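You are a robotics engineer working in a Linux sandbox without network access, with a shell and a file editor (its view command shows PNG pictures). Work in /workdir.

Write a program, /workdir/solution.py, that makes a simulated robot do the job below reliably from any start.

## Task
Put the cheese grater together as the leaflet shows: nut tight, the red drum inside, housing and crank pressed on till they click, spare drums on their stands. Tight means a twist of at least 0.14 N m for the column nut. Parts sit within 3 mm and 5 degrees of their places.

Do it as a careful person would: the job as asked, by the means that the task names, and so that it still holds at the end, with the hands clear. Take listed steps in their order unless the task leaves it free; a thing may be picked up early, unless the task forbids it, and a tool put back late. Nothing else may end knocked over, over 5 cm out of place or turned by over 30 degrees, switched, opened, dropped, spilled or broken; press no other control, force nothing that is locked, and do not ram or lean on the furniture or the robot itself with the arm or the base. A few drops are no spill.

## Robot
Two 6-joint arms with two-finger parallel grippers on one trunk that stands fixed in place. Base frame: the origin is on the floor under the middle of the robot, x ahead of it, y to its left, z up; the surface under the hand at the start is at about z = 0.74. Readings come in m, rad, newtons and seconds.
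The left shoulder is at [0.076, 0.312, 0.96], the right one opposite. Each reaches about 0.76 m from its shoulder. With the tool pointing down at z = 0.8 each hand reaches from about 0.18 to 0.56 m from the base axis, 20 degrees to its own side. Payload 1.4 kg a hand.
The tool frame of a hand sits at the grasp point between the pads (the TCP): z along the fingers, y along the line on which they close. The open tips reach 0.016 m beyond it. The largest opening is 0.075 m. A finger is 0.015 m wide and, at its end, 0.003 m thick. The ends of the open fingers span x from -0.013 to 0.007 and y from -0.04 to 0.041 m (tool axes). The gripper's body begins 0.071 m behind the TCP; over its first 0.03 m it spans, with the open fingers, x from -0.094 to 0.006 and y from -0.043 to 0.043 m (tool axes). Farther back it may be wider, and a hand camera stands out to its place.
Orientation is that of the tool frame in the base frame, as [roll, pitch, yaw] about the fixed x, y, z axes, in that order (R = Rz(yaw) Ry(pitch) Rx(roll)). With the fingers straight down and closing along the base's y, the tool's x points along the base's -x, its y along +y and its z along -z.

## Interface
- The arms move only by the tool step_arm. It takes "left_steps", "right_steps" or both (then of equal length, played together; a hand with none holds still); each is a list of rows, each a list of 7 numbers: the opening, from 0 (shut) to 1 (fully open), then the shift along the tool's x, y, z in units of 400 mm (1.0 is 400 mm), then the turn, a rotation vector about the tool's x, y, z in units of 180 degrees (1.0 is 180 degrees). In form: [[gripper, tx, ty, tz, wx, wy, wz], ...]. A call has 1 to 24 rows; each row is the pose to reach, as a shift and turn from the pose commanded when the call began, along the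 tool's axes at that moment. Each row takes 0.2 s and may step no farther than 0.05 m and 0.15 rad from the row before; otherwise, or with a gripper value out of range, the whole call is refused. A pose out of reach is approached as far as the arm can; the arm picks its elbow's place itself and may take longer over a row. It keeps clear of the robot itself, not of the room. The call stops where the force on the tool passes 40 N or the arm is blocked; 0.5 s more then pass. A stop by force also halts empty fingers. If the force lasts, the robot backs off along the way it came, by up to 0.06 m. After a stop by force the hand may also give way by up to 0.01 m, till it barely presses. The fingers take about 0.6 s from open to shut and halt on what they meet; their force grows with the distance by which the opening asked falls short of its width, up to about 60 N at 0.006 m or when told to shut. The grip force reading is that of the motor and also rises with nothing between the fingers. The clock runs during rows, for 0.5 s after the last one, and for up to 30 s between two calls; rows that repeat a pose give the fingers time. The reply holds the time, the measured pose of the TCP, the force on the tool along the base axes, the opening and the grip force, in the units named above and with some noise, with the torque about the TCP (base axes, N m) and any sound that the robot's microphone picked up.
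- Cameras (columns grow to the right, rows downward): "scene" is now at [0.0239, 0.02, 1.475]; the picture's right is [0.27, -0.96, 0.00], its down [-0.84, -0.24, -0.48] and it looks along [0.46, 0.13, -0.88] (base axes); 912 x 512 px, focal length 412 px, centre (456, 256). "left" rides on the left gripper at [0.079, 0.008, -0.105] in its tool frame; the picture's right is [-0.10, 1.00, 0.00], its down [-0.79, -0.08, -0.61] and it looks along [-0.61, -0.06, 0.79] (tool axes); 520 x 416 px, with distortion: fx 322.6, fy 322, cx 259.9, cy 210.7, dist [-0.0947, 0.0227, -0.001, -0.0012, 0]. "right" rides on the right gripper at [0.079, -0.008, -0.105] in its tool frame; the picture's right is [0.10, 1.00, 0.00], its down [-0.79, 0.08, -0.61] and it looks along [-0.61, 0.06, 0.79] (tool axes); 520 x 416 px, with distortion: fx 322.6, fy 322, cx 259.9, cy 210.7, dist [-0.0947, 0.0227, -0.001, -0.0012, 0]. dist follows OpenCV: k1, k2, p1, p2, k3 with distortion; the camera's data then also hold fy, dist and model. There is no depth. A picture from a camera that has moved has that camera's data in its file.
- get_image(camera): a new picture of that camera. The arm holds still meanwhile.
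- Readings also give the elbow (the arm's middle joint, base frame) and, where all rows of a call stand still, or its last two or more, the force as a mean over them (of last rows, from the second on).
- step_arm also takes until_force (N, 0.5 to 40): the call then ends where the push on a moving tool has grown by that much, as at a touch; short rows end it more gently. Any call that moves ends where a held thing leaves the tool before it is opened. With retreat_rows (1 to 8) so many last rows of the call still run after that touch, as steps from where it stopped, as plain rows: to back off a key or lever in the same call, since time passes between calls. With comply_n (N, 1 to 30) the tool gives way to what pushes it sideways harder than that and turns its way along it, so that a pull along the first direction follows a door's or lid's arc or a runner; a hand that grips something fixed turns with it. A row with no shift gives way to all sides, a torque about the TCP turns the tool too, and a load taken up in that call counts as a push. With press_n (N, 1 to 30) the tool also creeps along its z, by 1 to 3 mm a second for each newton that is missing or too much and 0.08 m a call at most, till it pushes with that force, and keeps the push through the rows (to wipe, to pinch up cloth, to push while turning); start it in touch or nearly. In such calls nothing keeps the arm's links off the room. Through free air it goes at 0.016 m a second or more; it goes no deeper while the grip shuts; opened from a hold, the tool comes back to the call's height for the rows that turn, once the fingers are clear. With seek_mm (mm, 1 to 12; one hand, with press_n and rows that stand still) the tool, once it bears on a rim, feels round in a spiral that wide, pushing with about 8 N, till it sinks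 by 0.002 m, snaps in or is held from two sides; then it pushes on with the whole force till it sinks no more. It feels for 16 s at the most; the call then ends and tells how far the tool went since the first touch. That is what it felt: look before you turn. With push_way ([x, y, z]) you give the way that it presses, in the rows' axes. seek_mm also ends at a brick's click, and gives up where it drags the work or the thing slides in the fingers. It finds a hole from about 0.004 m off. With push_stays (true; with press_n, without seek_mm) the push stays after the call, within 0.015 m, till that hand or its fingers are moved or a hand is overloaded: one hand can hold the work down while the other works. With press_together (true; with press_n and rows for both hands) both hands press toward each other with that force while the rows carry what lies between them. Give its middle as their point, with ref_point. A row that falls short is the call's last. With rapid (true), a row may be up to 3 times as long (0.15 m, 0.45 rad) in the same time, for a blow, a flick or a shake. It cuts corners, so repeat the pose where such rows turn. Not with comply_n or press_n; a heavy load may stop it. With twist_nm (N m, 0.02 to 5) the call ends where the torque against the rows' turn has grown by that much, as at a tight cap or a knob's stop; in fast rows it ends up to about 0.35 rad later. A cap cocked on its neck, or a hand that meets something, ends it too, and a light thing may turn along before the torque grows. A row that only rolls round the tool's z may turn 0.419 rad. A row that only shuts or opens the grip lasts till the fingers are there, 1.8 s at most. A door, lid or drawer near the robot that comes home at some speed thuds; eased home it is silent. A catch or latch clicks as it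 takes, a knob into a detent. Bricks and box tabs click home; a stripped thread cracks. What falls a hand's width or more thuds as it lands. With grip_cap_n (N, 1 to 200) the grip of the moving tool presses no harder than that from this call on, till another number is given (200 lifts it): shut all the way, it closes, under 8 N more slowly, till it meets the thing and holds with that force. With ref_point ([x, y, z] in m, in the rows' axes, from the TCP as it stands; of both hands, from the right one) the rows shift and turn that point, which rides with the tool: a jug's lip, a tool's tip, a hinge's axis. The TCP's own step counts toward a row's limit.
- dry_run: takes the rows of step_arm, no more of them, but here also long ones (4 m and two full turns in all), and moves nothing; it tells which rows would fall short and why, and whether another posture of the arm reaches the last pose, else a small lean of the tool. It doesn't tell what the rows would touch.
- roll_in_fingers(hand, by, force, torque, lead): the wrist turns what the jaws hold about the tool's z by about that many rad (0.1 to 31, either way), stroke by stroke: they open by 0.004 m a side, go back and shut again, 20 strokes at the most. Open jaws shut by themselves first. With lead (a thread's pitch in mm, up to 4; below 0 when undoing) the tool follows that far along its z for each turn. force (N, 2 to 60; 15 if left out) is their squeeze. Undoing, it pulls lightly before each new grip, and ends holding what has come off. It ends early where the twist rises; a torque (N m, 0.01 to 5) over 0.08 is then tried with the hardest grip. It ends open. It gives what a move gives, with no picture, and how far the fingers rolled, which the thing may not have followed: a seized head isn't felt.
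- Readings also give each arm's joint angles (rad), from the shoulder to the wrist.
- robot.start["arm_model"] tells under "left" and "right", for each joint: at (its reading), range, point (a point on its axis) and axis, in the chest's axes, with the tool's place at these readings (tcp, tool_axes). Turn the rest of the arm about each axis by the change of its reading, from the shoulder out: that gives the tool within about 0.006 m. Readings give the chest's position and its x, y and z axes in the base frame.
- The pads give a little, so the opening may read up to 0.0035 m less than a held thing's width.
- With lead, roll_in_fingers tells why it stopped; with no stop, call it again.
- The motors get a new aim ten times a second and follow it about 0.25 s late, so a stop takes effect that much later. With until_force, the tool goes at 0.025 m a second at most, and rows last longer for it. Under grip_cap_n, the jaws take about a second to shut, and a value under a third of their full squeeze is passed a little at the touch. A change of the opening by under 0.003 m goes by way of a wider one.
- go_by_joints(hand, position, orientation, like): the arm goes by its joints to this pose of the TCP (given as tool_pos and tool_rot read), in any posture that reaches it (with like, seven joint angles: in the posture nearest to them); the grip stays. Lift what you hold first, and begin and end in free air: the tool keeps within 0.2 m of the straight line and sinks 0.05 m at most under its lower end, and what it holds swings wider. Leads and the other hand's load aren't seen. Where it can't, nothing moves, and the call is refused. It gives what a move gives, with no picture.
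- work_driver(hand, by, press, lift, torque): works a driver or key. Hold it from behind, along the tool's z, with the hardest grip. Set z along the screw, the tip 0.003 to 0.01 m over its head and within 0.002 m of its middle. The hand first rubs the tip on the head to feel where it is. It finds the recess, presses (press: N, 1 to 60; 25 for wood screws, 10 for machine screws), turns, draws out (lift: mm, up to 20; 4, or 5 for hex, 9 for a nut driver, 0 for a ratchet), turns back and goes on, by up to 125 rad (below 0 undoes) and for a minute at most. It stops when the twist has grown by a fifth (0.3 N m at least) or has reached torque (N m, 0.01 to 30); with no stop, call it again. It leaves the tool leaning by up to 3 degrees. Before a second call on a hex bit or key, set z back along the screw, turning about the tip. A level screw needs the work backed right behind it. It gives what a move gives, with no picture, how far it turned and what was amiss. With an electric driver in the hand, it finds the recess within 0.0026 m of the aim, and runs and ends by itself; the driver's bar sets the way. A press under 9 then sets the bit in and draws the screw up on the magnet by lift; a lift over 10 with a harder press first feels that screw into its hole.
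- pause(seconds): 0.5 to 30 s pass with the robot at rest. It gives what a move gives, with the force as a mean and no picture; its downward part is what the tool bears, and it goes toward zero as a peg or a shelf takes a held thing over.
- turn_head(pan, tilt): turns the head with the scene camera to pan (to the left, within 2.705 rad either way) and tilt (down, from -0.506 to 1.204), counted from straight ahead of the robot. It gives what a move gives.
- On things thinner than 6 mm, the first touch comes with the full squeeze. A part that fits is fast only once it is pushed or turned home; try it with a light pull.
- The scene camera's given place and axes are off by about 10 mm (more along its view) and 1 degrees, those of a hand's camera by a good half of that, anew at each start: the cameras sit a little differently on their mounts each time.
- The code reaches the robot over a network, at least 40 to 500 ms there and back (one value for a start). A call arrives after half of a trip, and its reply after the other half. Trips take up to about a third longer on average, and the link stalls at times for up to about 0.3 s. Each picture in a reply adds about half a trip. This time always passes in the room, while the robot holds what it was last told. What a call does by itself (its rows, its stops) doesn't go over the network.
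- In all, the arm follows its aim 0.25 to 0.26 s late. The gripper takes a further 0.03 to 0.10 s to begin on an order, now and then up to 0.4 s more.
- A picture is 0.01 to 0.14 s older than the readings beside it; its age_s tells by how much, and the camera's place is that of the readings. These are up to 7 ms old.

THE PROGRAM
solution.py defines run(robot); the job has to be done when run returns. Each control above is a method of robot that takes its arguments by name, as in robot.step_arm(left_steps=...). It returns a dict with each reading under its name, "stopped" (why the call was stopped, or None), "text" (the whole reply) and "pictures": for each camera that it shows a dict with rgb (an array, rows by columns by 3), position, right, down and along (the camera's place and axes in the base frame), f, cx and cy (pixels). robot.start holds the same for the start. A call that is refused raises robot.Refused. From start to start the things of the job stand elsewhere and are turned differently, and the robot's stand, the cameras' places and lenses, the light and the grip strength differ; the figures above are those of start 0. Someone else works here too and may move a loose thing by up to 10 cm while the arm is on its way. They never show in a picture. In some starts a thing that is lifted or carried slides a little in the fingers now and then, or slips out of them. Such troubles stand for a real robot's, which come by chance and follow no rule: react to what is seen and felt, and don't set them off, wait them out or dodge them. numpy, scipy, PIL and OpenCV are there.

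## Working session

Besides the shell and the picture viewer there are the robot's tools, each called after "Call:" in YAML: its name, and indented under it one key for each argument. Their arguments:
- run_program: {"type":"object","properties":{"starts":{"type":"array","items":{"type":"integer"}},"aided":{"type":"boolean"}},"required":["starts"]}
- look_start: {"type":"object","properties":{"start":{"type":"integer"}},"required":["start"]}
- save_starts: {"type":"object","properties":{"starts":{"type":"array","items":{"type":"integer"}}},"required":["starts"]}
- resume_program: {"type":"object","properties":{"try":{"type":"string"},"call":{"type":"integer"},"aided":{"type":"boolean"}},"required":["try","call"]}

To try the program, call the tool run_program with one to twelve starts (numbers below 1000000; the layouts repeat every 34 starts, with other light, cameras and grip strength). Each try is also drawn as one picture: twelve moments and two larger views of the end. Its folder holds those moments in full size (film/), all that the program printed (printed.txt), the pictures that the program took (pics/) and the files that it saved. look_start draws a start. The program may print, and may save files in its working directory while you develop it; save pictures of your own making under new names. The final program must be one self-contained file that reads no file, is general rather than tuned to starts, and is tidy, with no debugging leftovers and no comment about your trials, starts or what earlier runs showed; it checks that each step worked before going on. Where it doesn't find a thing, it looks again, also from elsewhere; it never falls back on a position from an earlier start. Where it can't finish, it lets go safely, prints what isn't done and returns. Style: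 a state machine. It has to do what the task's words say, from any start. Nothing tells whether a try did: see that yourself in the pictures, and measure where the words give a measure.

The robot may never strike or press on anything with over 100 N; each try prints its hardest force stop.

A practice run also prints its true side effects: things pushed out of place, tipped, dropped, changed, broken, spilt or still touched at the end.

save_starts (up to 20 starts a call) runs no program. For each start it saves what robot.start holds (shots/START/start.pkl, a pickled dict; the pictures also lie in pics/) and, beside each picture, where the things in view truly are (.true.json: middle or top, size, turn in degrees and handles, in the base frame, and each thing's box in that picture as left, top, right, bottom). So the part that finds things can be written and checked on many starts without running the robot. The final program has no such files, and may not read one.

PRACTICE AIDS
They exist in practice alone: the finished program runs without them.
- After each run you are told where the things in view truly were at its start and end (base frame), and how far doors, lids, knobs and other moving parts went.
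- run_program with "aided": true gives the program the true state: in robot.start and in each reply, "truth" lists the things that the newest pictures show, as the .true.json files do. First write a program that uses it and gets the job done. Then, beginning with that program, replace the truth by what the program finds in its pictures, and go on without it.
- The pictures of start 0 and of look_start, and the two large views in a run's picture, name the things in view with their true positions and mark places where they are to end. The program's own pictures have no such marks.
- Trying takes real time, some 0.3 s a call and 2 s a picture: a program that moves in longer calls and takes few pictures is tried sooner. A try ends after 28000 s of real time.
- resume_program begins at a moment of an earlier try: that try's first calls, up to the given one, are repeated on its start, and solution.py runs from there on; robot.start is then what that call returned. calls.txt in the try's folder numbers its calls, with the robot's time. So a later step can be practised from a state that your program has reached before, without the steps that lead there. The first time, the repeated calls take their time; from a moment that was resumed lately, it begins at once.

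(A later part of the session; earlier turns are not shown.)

```bash
cd /workdir; cat src/e_belief.py src/f_track.py
```

```text
# ----------------------------------------------------------------------------
# What is known of the arms, the cameras and the things: one Kalman filter
# ----------------------------------------------------------------------------

class Belief:
    """The joint covariance of all estimates; each owner keeps and corrects its own values."""

    def __init__(self):
        self.cov = np.zeros((0, 0))
        self.owners = []

    def enrol(self, owner, cov):
        owner.slot = slice(len(self.cov), len(self.cov) + len(cov))
        self.cov = block_diag(self.cov, cov) if len(self.cov) else cov
        self.owners.append(owner)

    def rows(self, slot):
        return np.eye(len(self.cov))[slot]

    def doubt(self, J):
        return J @ self.cov @ J.T

    def redefine(self, slot, J, noise):
        """The errors in a slot become J times the present errors, plus noise."""
        across = J @ self.cov
        self.cov[slot], self.cov[:, slot] = across, across.T
        self.cov[slot, slot] = across @ J.T + noise

    def learn(self, J, H, b):
        """Takes in a measurement of J times the errors, given by its normal equations."""
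        gain = self.cov @ J.T @ np.linalg.inv(np.eye(len(H)) + H @ self.doubt(J))
        step = gain @ b
        self.cov = self.cov - gain @ H @ J @ self.cov
        self.cov = (self.cov + self.cov.T) / 2
        for owner in self.owners:
            owner.correct(step[owner.slot])


class Frame:
    """An estimated pose, in the room or riding on another frame."""

    def __init__(self, belief, parent, local, cov):
        self.belief, self.parent, self.local = belief, parent, local
        belief.enrol(self, cov)

    @property
    def T(self):
        return self.local if self.parent is None else self.parent.T @ self.local

    def correct(self, step):
        self.local = nudged(self.local, step)

    def slopes(self):
        """How this frame moves in the room with each error."""
        own = self.belief.rows(self.slot)
        if self.parent is None:
            return own
        P = self.parent.T
        return both(P) @ own + carry(P[:3, :3] @ self.local[:3, 3]) @ self.parent.slopes()

    def seen_from(self, other):
        """This frame's pose in the axes of another, and how that moves with each error."""
        if other is None:
            return self.T, self.slopes()
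        A, B = other.T, self.T
        return inv(A) @ B, both(A).T @ (self.slopes() - carry(B[:3, 3] - A[:3, 3]) @ other.slopes())

    def ride_on(self, parent):
        self.local, J = self.seen_from(parent)
        self.parent = parent
        self.belief.redefine(self.slot, J, 0)

    def put(self, parent, local, cov):
        self.parent, self.local = parent, local
        self.belief.redefine(self.slot, 0 * self.belief.rows(self.slot), cov)

    def slack(self, cov, about):
        """What an unseen motion, given in the axes of the pose `about` and around its origin, adds to the doubt."""
        about = about if self.parent is None else inv(self.parent.T) @ about
        A = carry(self.local[:3, 3] - about[:3, 3]) @ both(about)
        return A @ cov @ A.T

    def loosen(self, cov, about):
        self.belief.cov[self.slot, self.slot] += self.slack(cov, about)


class Lens:
    """The errors, in pixels, of a camera's stated focal length and centre."""

    def __init__(self, belief):
        self.error = np.zeros(3)
        belief.enrol(self, np.eye(3))

    def correct(self, step):
        self.error = self.error + step


class Camera(Frame):
    """A camera's place on its mount, its lens, and the colour that the board has in its pictures."""

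    def __init__(self, belief, name, parent, local, cov):
        super().__init__(belief, parent, local, cov)
        self.name, self.lens, self.cast = name, Lens(belief), np.array([5.0, 0.27, 0.49])


class Tool(Frame):
    """Where a hand truly is, given the motor readings: joint zeros, sag, play and the stand."""

    ZERO = np.array([14, 14, 14, 35, 30, 35]) * 1e-3
    SAG, SAG_DOUBT = np.array([[0, 1, 1.5, 4, 4, 4], [0, 1, 1.5, 4, 4, 4]]) * 1e-3
    PLAY, PLAY_DOUBT = np.array([[0, 1, 1, 2, 2, 2], [0, 1, 1, 2, 2, 2]]) * 1e-3
    WOBBLE = np.array([1.0, 0.7, 0.7, 1.5, 2.0, 2.0]) * 1e-3

    def __init__(self, belief, chain, q):
        self.belief, self.chain, self.q = belief, chain, q
        self.terms = np.array([np.zeros(6), self.SAG, self.PLAY, np.zeros(6)])
        self.foot = pose(chain.points[0])
        doubts = np.r_[self.ZERO, self.SAG_DOUBT, self.PLAY_DOUBT, self.WOBBLE]
        belief.enrol(self, block_diag(spread(8, 0.6), np.diag(doubts ** 2)))
        self.parent, self.local = None, self.place(q)

    @property
    def stand(self):
        return self.foot @ pose(-self.chain.points[0])

    def factors(self, q):
        """What the terms of each joint's error are multiplied by: 1, gravity's torque, its sign, 1."""
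        links = self.chain.links(q)
        joints = np.array([apply(T, p) for T, p in zip(links, self.chain.points)])
        axes = np.array([T[:3, :3] @ a for T, a in zip(links, self.chain.axes)])
        hand = apply(links[5] @ self.chain.home, [-0.04, 0, -0.11])
        torque = np.zeros(6)
        for weight, at, borne_by in ((12, joints[2], 2), (9, joints[3], 3), (5, joints[4], 4), (10, hand, 6)):
            lever = at - joints
            torque[:borne_by] += weight * (axes[:, 1] * lever[:, 0] - axes[:, 0] * lever[:, 1])[:borne_by]
        return np.array([np.ones(6), torque, np.tanh(torque / 0.05), np.ones(6)])

    def bend(self, q):
        return (self.terms * self.factors(q)).sum(0)

    def place(self, q):
        return self.stand @ self.chain.forward(q + self.bend(q))

    def joints_for(self, T):
        """The readings at which the hand truly stands at T."""
        bent = self.chain.inverse(inv(self.stand) @ T)[0][0]
        return bent - self.bend(bent - self.bend(bent))

    def correct(self, step):
        self.foot = nudged(self.foot, step[:6])
        self.terms = self.terms + step[6:].reshape(4, 6)
        self.local = self.place(self.q)

    def slopes(self):
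        J = both(self.foot) @ self.chain.jacobian(self.q + self.bend(self.q))
        own = np.hstack([carry(self.T[:3, 3] - self.foot[:3, 3])] + [J * f for f in self.factors(self.q)])
        return own @ self.belief.rows(self.slot)

    def follow(self, q):
        """Takes new readings; what was learnt of the unsteady part fades as the joints move."""
        keep = np.exp(-norm(q - self.q) / 0.5) * (1 - 0.3 * np.tanh(np.abs(q - self.q) / 0.01))
        slot = slice(self.slot.stop - 6, self.slot.stop)
        self.belief.redefine(slot, keep[:, None] * self.belief.rows(slot), np.diag((1 - keep ** 2) * self.WOBBLE ** 2))
        self.terms[3] *= keep
        self.q, self.local = q, self.place(q)


# ----------------------------------------------------------------------------
# Fitting a shape to the edges in a picture
# ----------------------------------------------------------------------------

class Contour:
    """The edge points that a shape shows when it stands at A in a camera's axes."""

    def __init__(self, view, kind, A, screens=(), most=320):
        mesh = kind.mesh
        self.view, self.pitch = view, 3.0
        per_pixel = max(norm(apply(A, mesh.middle)), 0.1) / view.focal[0]
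        i, rim = mesh.outline(inv(A)[:3, 3], self.pitch * per_pixel)
        pts = apply(A, mesh.points[i])
        keep = view.shows(view.project(pts)) & (pts[:, 2] > 0.02)
        if keep.sum() > 2 * most:
            self.pitch = max(self.pitch, mesh.spacing / per_pixel) * keep.sum() / (2 * most)
            few = mesh.rank[i] < mesh.spacing / (self.pitch * per_pixel)
            i, rim, pts, keep = i[few], rim[few], pts[few], keep[few]
        bare = ~mesh.hides(A, pts)
        keep &= bare
        for screen, B in screens:
            keep[keep] = ~screen.hides(B, pts[keep])
        self.points, self.tangents, self.rim = mesh.points[i[keep]], mesh.tangents[i[keep]], rim[keep]
        self.count, self.share = int(keep.sum()), keep.sum() / max(bare.sum(), 1)

    def pixels(self, A):
        """Where the points fall in the picture, and the directions across the contour there."""
        pts = apply(A, self.points)
        uv = self.view.project(pts)
        along = unit(self.view.project(pts + 1e-4 * self.tangents @ A[:3, :3].T) - uv)
        return uv, along[:, ::-1] * [1, -1]

    def slopes(self, A):
        """How each pixel moves with the shape's shift and turn and with the lens errors."""
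        pts = apply(A, self.points)
        uv = self.view.project(pts)
        shift = np.moveaxis(self.view.project(pts + 1e-5 * np.eye(3)[:, None]) - uv, 0, 2) / 1e-5
        turn = np.cross((pts - A[:3, 3])[:, None], shift)
        zoom = ((uv - self.view.centre) / self.view.focal)[..., None]
        return np.concatenate([shift, turn, zoom, np.broadcast_to(np.eye(2), (len(uv), 2, 2))], 2)


def paint_pixels(view, kind, A, screens=()):
    """Pixels at which a shape that stands at A in the camera's axes shows its own colour."""
    pts, normals = kind.paint
    pts = apply(A, pts[(normals * unit(inv(A)[:3, 3] - pts)).sum(1) > 0.25])
    pts = pts[view.shows(view.project(pts)) & (pts[:, 2] > 0.02)]
    for screen, B in [(kind.mesh, A), *screens]:
        pts = pts[~screen.hides(B, pts)]
    return view.project(pts)


class Fit:
    """The pose near a guess that best explains a picture's edges, and how well it does."""

    FEWEST = 14

    def __init__(self, view, kind, guess, doubt, screens=()):
        self.view, self.kind, self.guess, self.screens = view, kind, guess, screens
        self.doubt = doubt if len(doubt) == 9 else block_diag(doubt, np.zeros((3, 3)))
        self.step, self.quality = np.zeros(9), 0.0
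        self.contour = Contour(view, kind, guess, screens)
        if not self.visible:
            return
        slopes = self.contour.slopes(guess)
        blur = np.sqrt(np.einsum("nai,ij,naj->", slopes, self.doubt, slopes) / (2 * len(slopes)))
        if blur > 2.5:
            self.search(slopes)
        for sigma in (3.5, 2.3, 1.5, 1.0) if blur > 2 else (2.3, 1.5, 1.0) if blur > 1 else (1.5, 1.0):
            if self.step.any():
                self.contour = Contour(view, kind, self.A, screens)
            if self.visible:
                self.refine(sigma)

    @property
    def A(self):
        return nudged(self.guess, self.step[:6])

    @property
    def visible(self):
        return self.contour.count >= self.FEWEST

    def search(self, slopes):
        """Tries shifts in the picture, together with the most doubtful other motions."""
        mean = slopes.mean(0)
        cov = mean @ self.doubt @ mean.T + np.eye(2)
        follow = self.doubt @ mean.T @ np.linalg.inv(cov)
        sizes, ways = np.linalg.eigh(self.doubt - follow @ mean @ self.doubt)
        root = ways * np.sqrt(np.maximum(sizes, 0))
        _, sizes, ways = np.linalg.svd((slopes - mean).reshape(-1, 9) @ root / np.sqrt(len(slopes)), False)
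        counts = np.minimum(np.round(sizes[:3] * 0.45), (4, 2, 1)).astype(int)
        trials = np.stack(np.meshgrid(*[np.arange(-n, n + 1) * 2.4 / (n + 0.7) for n in counts]), -1).reshape(-1, 3)
        reach = int(min(3.2 * np.sqrt(cov.diagonal().max()), 60))
        shifts = square(reach, 2 if reach < 30 else 3)
        far = (shifts @ np.linalg.inv(cov) * shifts).sum(1)
        shifts, far = shifts[far < 12], far[far < 12]
        best, stride = -np.inf, 1 + self.contour.count // 200
        for trial in trials[(trials ** 2).sum(1) < 7]:
            step = root @ ways[:3].T @ trial
            uv, normal = self.contour.pixels(nudged(self.guess, step[:6]))
            score = self.view.match(uv[::stride], normal[::stride], shifts) - 0.004 * (far + trial @ trial)
            if score.max() > best:
                best, self.step = score.max(), step + follow @ shifts[score.argmax()]

    def refine(self, sigma):
        A, start = self.A, self.step
        uv, normal = self.contour.pixels(A)
        J = np.einsum("na,nai->ni", normal, self.contour.slopes(A))
        offsets, strengths = self.view.edges_across(uv, normal, int(2.5 * sigma + 2))
        beside = rivals(uv, normal, self.contour.pitch)
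        drawn = np.r_[start[:6], 0, 0, 0]
        for _ in range(4):
            miss, trust = pull(offsets - (J @ (self.step - drawn))[:, None], strengths, beside, sigma)
            weighted = J.T * (trust / sigma ** 2)
            self.H, self.b = weighted @ J, weighted @ (1.3 * miss + J @ self.step)
            self.step = self.doubt @ np.linalg.solve(np.eye(9) + self.H @ self.doubt, self.b)
        offsets = offsets - (J @ (self.step - drawn))[:, None]
        self.quality = float((strengths * np.exp(-0.5 * offsets ** 2)).max(1).mean())

    def evidence(self):
        """The normal equations of the fit, weakened by what the shape's model cannot be trusted for."""
        middle = apply(self.A, self.contour.points.mean(0))
        away = carry(self.A[:3, 3] - middle) @ both(frame_z(middle))
        floor = away @ spread(0.1 + norm(middle) * np.array([0.6, 0.6, 4.0]), np.array([0.35, 0.35, 0.15])) @ away.T
        soften = np.linalg.inv(np.eye(9) + self.H @ block_diag(floor, np.zeros((3, 3))))
        return soften @ self.H, soften @ self.b

    def surprise(self):
        """Squared number of deviations by which the fit disagrees with the guess."""
        H, b = self.evidence()
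        step = np.linalg.lstsq(H[:6, :6], b[:6], rcond=1e-7)[0]
        return float(step @ np.linalg.solve(np.eye(9) + H @ self.doubt, b)[:6])
```

```bash
cd /workdir; cat src/g_body.py src/h_world.py
```

```text
# ----------------------------------------------------------------------------
# The robot's own shape; the hand is given in mm in the tool's axes
# ----------------------------------------------------------------------------

OPEN = 0.075
MOUNTS = {"left": pose([0.079, 0.0078, -0.104], rot([-0.497, -0.5477, 1.6017])),
          "right": pose([0.079, -0.0078, -0.1045], rot([-0.5335, -0.4845, 1.415]))}
FINGER_SECTIONS = [  # z, back x, front x at the pad, front x at the outside, thickness
    (-66, -90, 16, 8, 24), (-56, -88, 15, 8, 21.5), (-48, -68, 14, 8, 19), (-30, -45, 12, 7.5, 13.5),
    (-3, -22, 8.5, 7, 5.5), (16, -6, 6, 5.5, 2.6)]


def finger_mesh(margin=1.3):
    sections = FINGER_SECTIONS + [(16 + margin, 0, 0, 0, 0)]
    rings = [[(front + margin, -margin, z), (outer + margin, thick + margin, z),
              (back - margin, thick + margin, z), (back - margin, -margin, z)]
             for z, back, front, outer, thick in sections]
    return Mesh([(np.array(rings) * MM, "sharp")], 0.05)


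def finger_beads():
    """Points on a finger's pad and outside, each with the room (mm) that it wants around it."""
    sections, beads = np.array(FINGER_SECTIONS, float), []
    for z in (15.5, 9, 1, -9, -20, -33, -47, -62):
        back, front, outer, thick = (np.interp(z, sections[:, 0], column) for column in sections[:, 1:].T)
        room = 1 + (16 - z) * 0.07
        for share in np.linspace(0, 1, 2 + int((front - back) // 22)):
            beads += [(back + share * (front - back), 0, z, room), (back + share * (outer - back), thick, z, room)]
    return np.array(beads) * MM


def hand_beads(widths):
    """Balls that cover the hand at some openings: their middles for each opening, and their radii."""
    beads = np.vstack([FINGER_BEADS, FINGER_BEADS * [1, -1, 1, 1], PALM_BEADS])
    side = np.r_[np.ones(len(FINGER_BEADS)), -np.ones(len(FINGER_BEADS)), np.zeros(len(PALM_BEADS))]
    return beads[:, :3] + np.reshape(widths, (-1, 1, 1)) / 2 * side[:, None] * EY, beads[:, 3]


FINGER_BEADS = finger_beads()
PALM_BEADS = MM * np.array(
    [(x, y, -80, 20) for x in (-82, -44, -6) for y in (-40, -14, 14, 40)]
    + [(-44, 0, z, 42) for z in (-115, -145)] + [(-44, 0, -175, 52)]
    + [(x, 0, -122, 14) for x in (10, 32, 54)] + [(87, 0, -119, 29)])
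FINGER = finger_mesh()
PALM = Mesh([block(50, 52, 1, -86, -64, (-44, 0, 0)), block(31, 31, 25, -200, -86, (-44, 0, 0))], 0.05)
STALK = Mesh([block(46, 7, 1, -130, -114, (32, 0, 0)), block(15, 14, 1, -136, -104, (87, 0, 0))], 0.05)
LIMB = Mesh([block(72, 72, 55, -65, 325)], 0.05)
DECK = Kind([block(130, 440, 1, 820, 880, (45, 0, 0))], [Solid(116, 420, 0, 740, 882, (45, 0, 0))], spacing=50)


class Arm:
    """One arm: its readings, its commanded pose, its estimated true pose and its camera."""

    def __init__(self, belief, hand, start):
        self.hand = hand
        self.chain = Chain(start["arm_model"][hand], np.round(start["chest position"], 3))
        self.tool = Tool(belief, self.chain, np.array(start[hand + "_joint angles"])[Chain.USED])
        self.camera = Camera(belief, hand, self.tool, MOUNTS[hand], spread(4.5, 0.5))
        self.load, self.load_width = None, 0.0
        self.read(start)
        self.aim, self.opening, self.anchored = self.q, OPEN, False
        self.drag, self.lead = np.zeros((2, 6)), np.zeros(6)

    @property
    def holding(self):
        return self.load is not None and self.width > 0.5 * self.load_width

    def read(self, reply):
        """Takes the joint angles from a reply, refined by the finer reading of the tool's pose."""
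        q = np.array(reply[self.hand + "_joint angles"])[Chain.USED]
        T = pose(reply[self.hand + "_tool_pos"], Rotation.from_euler("xyz", reply[self.hand + "_tool_rot"]).as_matrix())
        J = self.chain.jacobian(q)
        self.q = q + J.T @ np.linalg.solve(J @ J.T + spread(0.05, 0.012) / 1e-3 ** 2, gap(self.chain.forward(q), T))
        self.width = reply[self.hand + "_grip_width"]
        self.tool.follow(self.q)

    def solve(self, T):
        """Rough readings for a stack of true tool poses, and the room left to the joints' limits."""
        q = self.chain.inverse(inv(self.tool.stand) @ T)
        shifted_q = q[0] - self.tool.terms[0]
        return shifted_q, np.minimum(q[1], np.minimum(shifted_q - self.chain.low, self.chain.high - shifted_q).min(1))

    def beads(self, T, q, widths):
        """Balls that cover hand and forearm in a stack of postures, and their radii."""
        middles, radii = hand_beads(widths)
        elbow, wrist = (apply(self.tool.stand, p)[:, None] for p in self.chain.elbow_and_wrist(q))
        limb = wrist + (elbow - wrist) * np.linspace(0, 1, 6)[:, None]
        return np.concatenate([apply(T, middles), limb], 1), np.r_[radii, np.full(6, 0.052)]

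    def meshes(self, fingers_only):
        T = self.tool.T
        meshes = [(FINGER, T @ np.diag([1, side, 1, 1]) @ pose(EY * self.width / 2)) for side in (1, -1)]
        if fingers_only:
            return meshes
        joints = [apply(self.tool.stand @ link, p) for link, p in zip(self.chain.links(self.q), self.chain.points)]
        limbs = [(LIMB, pose(a, frame_z(b - a))) for a, b in zip(joints[1:3], joints[2:4])]
        return meshes + limbs + [(PALM, T), (STALK, T)]


# ----------------------------------------------------------------------------
# The room as the cameras show it
# ----------------------------------------------------------------------------

SEARCH_ORDER = ["red drum", "green drum", "blue drum", "pusher", "cup", "nut", "crank", "housing", "column", "chute"]
SLIDE = spread(np.array([1, 1, 0]), np.array([0, 0, 0.4]))
SHOVE = spread(np.array([8, 8, 0]), np.array([0, 0, 6]))


class Thing(Frame):
    """A part or a fixture. It is known once found, and seated once it has been fitted."""

    def __init__(self, belief, name, kind, colour=PALE):
        super().__init__(belief, None, np.eye(4), spread(0, 0))
        self.name, self.kind, self.colour = name, kind, colour
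        self.known = self.seated = False

    @property
    def middle(self):
        return apply(self.T, self.kind.mesh.middle)


class World:
    """Finds things in pictures and keeps their poses, and the arms' errors, up to date."""

    HAND_ROWS, CLARITY = 336, 0.42

    def __init__(self, start):
        self.belief = Belief()
        self.arms = [Arm(self.belief, hand, start) for hand in HANDS]
        self.head = Camera(self.belief, "scene", None, np.eye(4), spread(0, 0))
        self.base, self.board = Thing(self.belief, "base", BASE, GREY), Thing(self.belief, "board", BOARD)
        self.leaflet = Thing(self.belief, "leaflet", LEAFLET)
        self.table = np.array([[0.12, -0.85], [0.9, 0.85]])
        self.clutter = np.zeros((0, 2))
        self.shaft_turn = 0.0
        self.parts = {name: Thing(self.belief, name, step.kind, step.colour) for name, step in KIT.items()}

    @property
    def things(self):
        return [t for t in (self.base, self.board, self.leaflet, *self.parts.values()) if t.known]

    @property
    def loose(self):
        return [self.parts[name] for name in SEARCH_ORDER if self.parts[name].parent is None]

    def other(self, arm):
        return self.arms[1 - self.arms.index(arm)]

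    def support(self, part):
        return self.parts.get(KIT[part.name].support, self.base)

    def seat(self, part):
        """Where a part belongs, in the axes of its support."""
        step = KIT[part.name]
        return inv(KIT[step.support].seat) @ step.seat if step.support in KIT else step.seat

    def home(self, part):
        return self.support(part).T @ self.seat(part)

    def way(self, part):
        return self.base.T[:3, :3] @ KIT[part.name].way

    def nearest_home(self, part):
        """Of the poses in which a part is at its place, the one that is nearest to it."""
        D, fold = inv(self.home(part)) @ part.T, 0 if part.kind is CRANK else part.kind.fold
        roll = np.arctan2(D[1, 0] - D[0, 1], D[0, 0] + D[1, 1])
        return self.home(part) @ pose(R=rot(EZ * (roll - wrap(fold * roll) / fold if fold else roll)))

    def misfit(self, part):
        """By how many mm and degrees a part is off its place."""
        T = self.nearest_home(part)
        return norm(apply(T, part.kind.mesh.middle) - part.middle) / MM, norm(gap(T, part.T)[3:]) / DEG

    def engaged(self, part):
        """Whether a part has entered its seat."""
        d, way = gap(part.T, self.nearest_home(part)), self.way(part)
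        entered = -0.012 < d[:3] @ way < KIT[part.name].stroke - 2 * MM
        return entered and norm(np.cross(d[:3], way)) < 5 * MM and norm(d[3:]) < 10 * DEG

    def fix(self, part):
        part.ride_on(self.support(part))
        part.seated = True

    def bare(self, pts):
        """How far points on the board are from its blocks and cradles."""
        return cKDTree(self.clutter).query(pts[:, :2])[0] if len(self.clutter) else np.ones(len(pts))

    def aim_head(self, picture):
        axes = np.column_stack([picture["right"], picture["down"], picture["along"]])
        self.head.local = pose(picture["position"], Rotation.from_matrix(axes).as_matrix())
        self.head.loosen(spread(np.array([7, 7, 14]), 0.8), self.head.T)

    def view(self, camera, picture):
        return View.of(picture, camera, None if camera is self.head else self.HAND_ROWS)

    def screens(self, camera, thing=None):
        """The meshes that may hide a thing from a camera, in that camera's axes."""
        meshes = [(t.kind.mesh, shifted(t.T, -3 * MM * EZ * (t is self.board))) for t in self.things
                  if t is not thing and t.colour != CLEAR]
        meshes += [pair for arm in self.arms for pair in arm.meshes(arm.camera is camera)]
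        back = inv(camera.T)
        return [(mesh, back @ T) for mesh, T in meshes + [(DECK.mesh, np.eye(4))]]

    def floor(self, pts):
        """Height of what lies under some points."""
        layers = [t.kind.solids[0].beside(apply(inv(t.T), pts)) < 0 for t in (self.board, self.base)]
        return TABLE + 12 * MM * np.sum(layers, 0)

    def ground(self, thing, p):
        """How the ground may bear a thing near a point: pairs of a tilt and the height of its lowest point."""
        if thing.name not in KIT:
            return [(np.eye(3), TABLE + 14 * MM * (thing is self.base))]
        ring = np.array([rot(EZ * k * np.pi / 12) @ EX for k in range(24)])
        heights = self.floor(p + thing.kind.mesh.radius * ring)
        downhill = (heights.mean() - heights) @ ring
        propped = (rot(16 * DEG * np.cross(EZ, unit(downhill))), heights.min())
        return [(np.eye(3), self.floor(p))] + [propped] * (norm(downhill) > MM)

    def fit(self, view, thing, slack):
        A, J = thing.seen_from(view.camera)
        J = np.vstack([J, self.belief.rows(view.camera.lens.slot)])
        doubt = self.belief.doubt(J) + J[:, thing.slot] @ slack @ J[:, thing.slot].T
        return Fit(view, thing.kind, A, doubt, self.screens(view.camera, thing)), J

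    def likeness(self, view, colour):
        """How much each pixel looks like a colour, from 0 to 1."""
        light, red, yellow = view.colours()
        if colour not in (PALE, CLEAR, DARK):
            return np.exp(-0.5 * (((red - colour[0]) / colour[2]) ** 2 + ((yellow - colour[1]) / colour[3]) ** 2))
        plain = ramp(red, -0.4, -0.3) * ramp(np.abs(yellow - 1.8 * red), 0.4, 0.25)
        if colour == DARK:
            return plain * ramp(light, -0.45, -0.85) * ramp(red, 0.12, 0.02)
        if colour == PALE:
            return plain * ramp(red, -0.02, -0.08) * ramp(light, -1.3, -0.8)
        return plain * ramp(red + 0.08 * self.over_board(view, 0.012), 0.065, 0.03) * ramp(red, -0.18, -0.12)

    def over_board(self, view, margin):
        back = inv(self.board.T)
        return view.mask(TABLE + 0.02, lambda p: BOARD.solids[0].beside(apply(back, p)) < margin).astype(np.float32)

    def painted(self, view, thing, fit):
        """How much of a fitted shape has the thing's colour."""
        if thing.colour in (PALE, CLEAR, GREY):
            return 1.0
        uv = paint_pixels(view, thing.kind, fit.A, fit.screens)
        return float(sample(self.likeness(view, thing.colour), uv).mean()) if len(uv) > 5 else 1.0

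    def track(self, view, thing, motions=(), about=None):
        """Learns from a thing where it is expected, or where one of some unseen motions has taken it.

        True: seen; False: not there; None: out of sight.
        """
        slack = spread(0, 0)
        fit, J = self.fit(view, thing, slack)
        for wider in (thing.slack(motion, about) for motion in motions):
            other = self.fit(view, thing, wider)[0]
            if other.quality > fit.quality + 0.05:
                fit, slack = other, wider
        if not fit.visible or (fit.contour.share < 0.3 and fit.contour.count < 120):
            return None
        if fit.quality < self.CLARITY + 0.18 * (self.painted(view, thing, fit) < 0.15) or fit.surprise() > 40:
            return False
        before = view.camera.lens.error
        self.belief.cov[thing.slot, thing.slot] += slack
        thing.sighting = fit.quality
        self.belief.learn(J, *fit.evidence())
        change = view.camera.lens.error - before
        view.focal, view.centre = view.focal + change[0], view.centre + change[1:]
        return True

    def shaft_vote(self, view):
        """What a view tells of the red drum's hexagon: a complex number whose angle is six times its turn."""
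        drum = self.parts["red drum"]
        T = inv(view.T) @ pose(drum.T[:3, 3], frame_z(drum.T[:3, 2], self.home(drum)[:3, 0]))
        turns, screens = np.arange(12) * np.pi / 36, self.screens(view.camera, drum)
        fits = [Fit(view, SHAFT, T @ pose(R=rot(EZ * turn)), spread(0.6, 0), screens) for turn in turns]
        return np.mean([fit.quality for fit in fits] * np.exp(6j * turns))

    def follow_crank(self, view):
        """Once on its shaft, the crank swings down by its own weight; this finds how far it has got."""
        crank = self.parts["crank"]
        fall = np.arctan2(-crank.T[2, 1], -crank.T[2, 0])
        if abs(fall) < 10 * DEG or not self.engaged(crank) or any(arm.load is crank for arm in self.arms):
            return
        A, screens = inv(view.T) @ crank.T, self.screens(view.camera, crank)
        doubt = both(A) @ spread(1.5, np.array([1, 1, 5])) @ both(A).T
        rolls = [pose(R=rot(EZ * roll)) for roll in np.sign(fall) * np.arange(0, abs(fall) + 0.4, 0.2)]
        fits = [Fit(view, CRANK, A @ roll, doubt, screens) for roll in rolls]
        crank.local = crank.local @ rolls[np.argmax([max(fit.quality - 0.35, 0) * fit.contour.count for fit in fits])]
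        crank.loosen(spread(0, 5 * EZ), crank.T)

    def balance(self, view):
        """Takes the board's wood as this camera's reference for colours."""
        grid = np.stack(np.meshgrid(np.linspace(-0.41, 0.41, 50), np.linspace(-0.15, 0.14, 20), 0.012), -1)
        pts = apply(inv(view.T) @ self.board.T, grid.reshape(-1, 3))
        pts = pts[view.shows(view.project(pts)) & (pts[:, 2] > 0)]
        for mesh, T in self.screens(view.camera, self.board):
            pts = pts[~mesh.hides(T, pts)]
        if len(pts) > 60:
            view.camera.cast = np.median(sample(view.tone, view.project(pts)), 0)

    def open_ground(self, view, thing, near=None, reach=0.0):
        """Mask of the pixels in which a thing that lies on the table could show."""
        low, high = self.table.copy()
        if self.board.known:
            (low if thing is self.leaflet else high)[0] = self.board.T[0, 3] + (0.15 if thing is self.leaflet else 0.25)
        mask = view.mask(TABLE + 0.03, lambda p: ((p[..., :2] > low - 0.02) & (p[..., :2] < high)).all(-1))
        if near is not None:
            mask &= view.mask(near[2], lambda p: np.linalg.norm(p - near, axis=2) < reach + 1.5 * thing.kind.mesh.radius)
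        for mesh, T in self.screens(view.camera, thing):
            if mesh is not BOARD.mesh and (mesh is not BASE.mesh or thing.colour == PALE):
                corners = apply(T, mesh.vertices)[mesh.triangles]
                for triangle in np.round(view.project(corners[corners[..., 2].min(1) > 0.01])).astype(np.int32):
                    cv2.fillConvexPoly(mask, triangle, 0)
        return mask

    def sightings(self, view, thing, near=None, reach=0.0):
        """Scored poses of a thing lying on the table, from patches of its colour and from its outline."""
        kind = thing.kind
        far = norm(near - view.T[:3, 3]) if near is not None else 1.2 * (view.T[2, 3] - TABLE)
        radius = kind.mesh.radius * view.focal[0] / far
        n = int(np.clip(round(radius / 28), 1, 4))
        view, radius = view.shrunk(n), radius / n
        like = self.likeness(view, thing.colour) * self.open_ground(view, thing, near, reach)
        if thing.name in KIT and near is None:
            like = like * (0.4 + 0.6 * self.over_board(view, 0.08))
        patches = cv2.GaussianBlur(like, (0, 0), 0.35 * radius) - 0.8 * cv2.GaussianBlur(like, (0, 0), radius)
        peaks, weakest = [] if near is None else [view.pixel(near)], max(0.04, 0.25 * patches.max())
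        while len(peaks) < 5 and patches.max() > weakest and (near is None or reach):
            peaks.append(np.array(cv2.minMaxLoc(patches)[3]))
            cv2.circle(patches, peaks[-1].tolist(), int(0.9 * radius), 0, -1)
        screens, back, found = self.screens(view.camera, thing), inv(view.T), []
        shifts = square(int(0.75 * radius) + 2, 2)
        ways = [R for R in kind.ways_to_lie() if thing is not self.leaflet or R[0, 1] > 0.6]
        for peak in peaks:
            for (tilt, floor), R in product(self.ground(thing, view.on_plane(peak, TABLE + 0.03)), ways):
                R = tilt @ R
                height = apply(kind.laid(R, EZ, floor), kind.mesh.middle)[2]
                A = back @ kind.laid(R, view.on_plane(peak, height), floor)
                contour, paint = Contour(view, kind, A, screens, 70), paint_pixels(view, kind, A, screens)[:60]
                if contour.count >= 8 and len(paint) >= 5:
                    score = view.match(*contour.pixels(A), shifts) + 0.5 * sample(like, paint + shifts[:, None]).mean(1)
                    place = view.on_plane(peak + shifts[score.argmax()], height)
                    found.append((score.max() * min(1, 0.6 + 0.6 * contour.share), kind.laid(R, place, floor)))
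        return sorted(found, key=lambda pair: -pair[0]), view, like

    def resting_doubt(self, thing, T):
        """How freely a thing may lie, about its middle: on the base or near a step it may be propped up."""
        ground = self.ground(thing, apply(T, thing.kind.mesh.middle))
        if len(ground) > 1 or ground[0][1] > TABLE + 0.02:
            return spread(np.array([7, 7, 6]), np.array([10, 10, 7]))
        slack = 2.0 if thing.name in KIT else 0.0
        return spread(np.array([6, 6, slack]), np.array([slack, slack, 6]))

    def find(self, view, thing, near=None, reach=0.0):
        """Searches a picture for a thing that lies on the table, anywhere or near a point."""
        found, small, like = self.sightings(view, thing, near, reach)
        screens, best = self.screens(view.camera, thing), (self.CLARITY + 0.2, None)
        for T in [T for _, T in found[:8]] + [thing.T] * thing.known:
            middle = apply(T, thing.kind.mesh.middle)
            to_camera = both(view.T).T @ carry(T[:3, 3] - middle)
            doubt = to_camera @ self.resting_doubt(thing, T) @ to_camera.T
            fit = Fit(view, thing.kind, inv(view.T) @ T, doubt, screens)
            paint = paint_pixels(small, thing.kind, fit.A, screens)
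            if fit.visible and len(paint) >= 5 and fit.quality > self.CLARITY:
                score = (fit.quality + 0.6 * sample(like, paint).mean()) * min(1, 0.6 + 0.6 * fit.contour.share)
                usual = (view.T @ fit.A)[2, :3] @ thing.kind.rests[0][2] > 0.9
                best = max(best, (score + 0.04 * usual, view.T @ fit.A), key=lambda pair: pair[0])
        thing.score = best[0]
        if best[1] is None:
            return False
        thing.put(view.camera, inv(view.T) @ best[1], spread(0, 0))
        thing.ride_on(None)
        self.set_down(thing)
        thing.known = True
        self.track(view, thing)
        return True

    def set_down(self, thing):
        thing.loosen(self.resting_doubt(thing, thing.T), pose(thing.middle))

    def find_table(self, view):
        """Finds the corners of the reddish table top around the board."""
        light, red, yellow = view.colours()
        board = self.over_board(view, 0.02).astype(np.uint8)
        wood = ((red > 0.11) & (red < 0.35) & (yellow > 0.1) & (light > -0.55)).astype(np.uint8)
        labels = cv2.connectedComponents(cv2.morphologyEx(wood | board, cv2.MORPH_OPEN, np.ones((7, 7))))[1]
        top = view.on_plane(np.argwhere(labels == np.median(labels[board > 0]))[::20, ::-1], TABLE)
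        self.table = np.percentile(top[:, :2], [0.2, 99.8], axis=0)

    def find_base(self, view):
        """Finds the base, which fixes the room's level, then the board under it and the leaflet."""
        rows = view.tone[view.size[1] // 4:3 * view.size[1] // 4].reshape(-1, 3)
        view.camera.cast = np.array([np.percentile(rows[:, 0], 85), 0.27, 0.49])
        if not self.find(view, self.base):
            return False
        level = frame_z(EZ, self.base.T[:3, 0])
        self.base.put(None, BASE.laid(level, self.base.middle, TABLE + 14 * MM), spread(30 * (EX + EY), 5 * EZ))
        self.board.put(self.base, pose([0, -0.055, -0.012]), spread(4 * (EX + EY), 0.3 * EZ))
        self.base.known = self.board.known = bool(self.track(view, self.base) and self.track(view, self.board))
        if self.base.known:
            self.board.ride_on(None)
            self.balance(view)
            self.find_table(view)
            self.find(view, self.leaflet)
        return self.base.known
```

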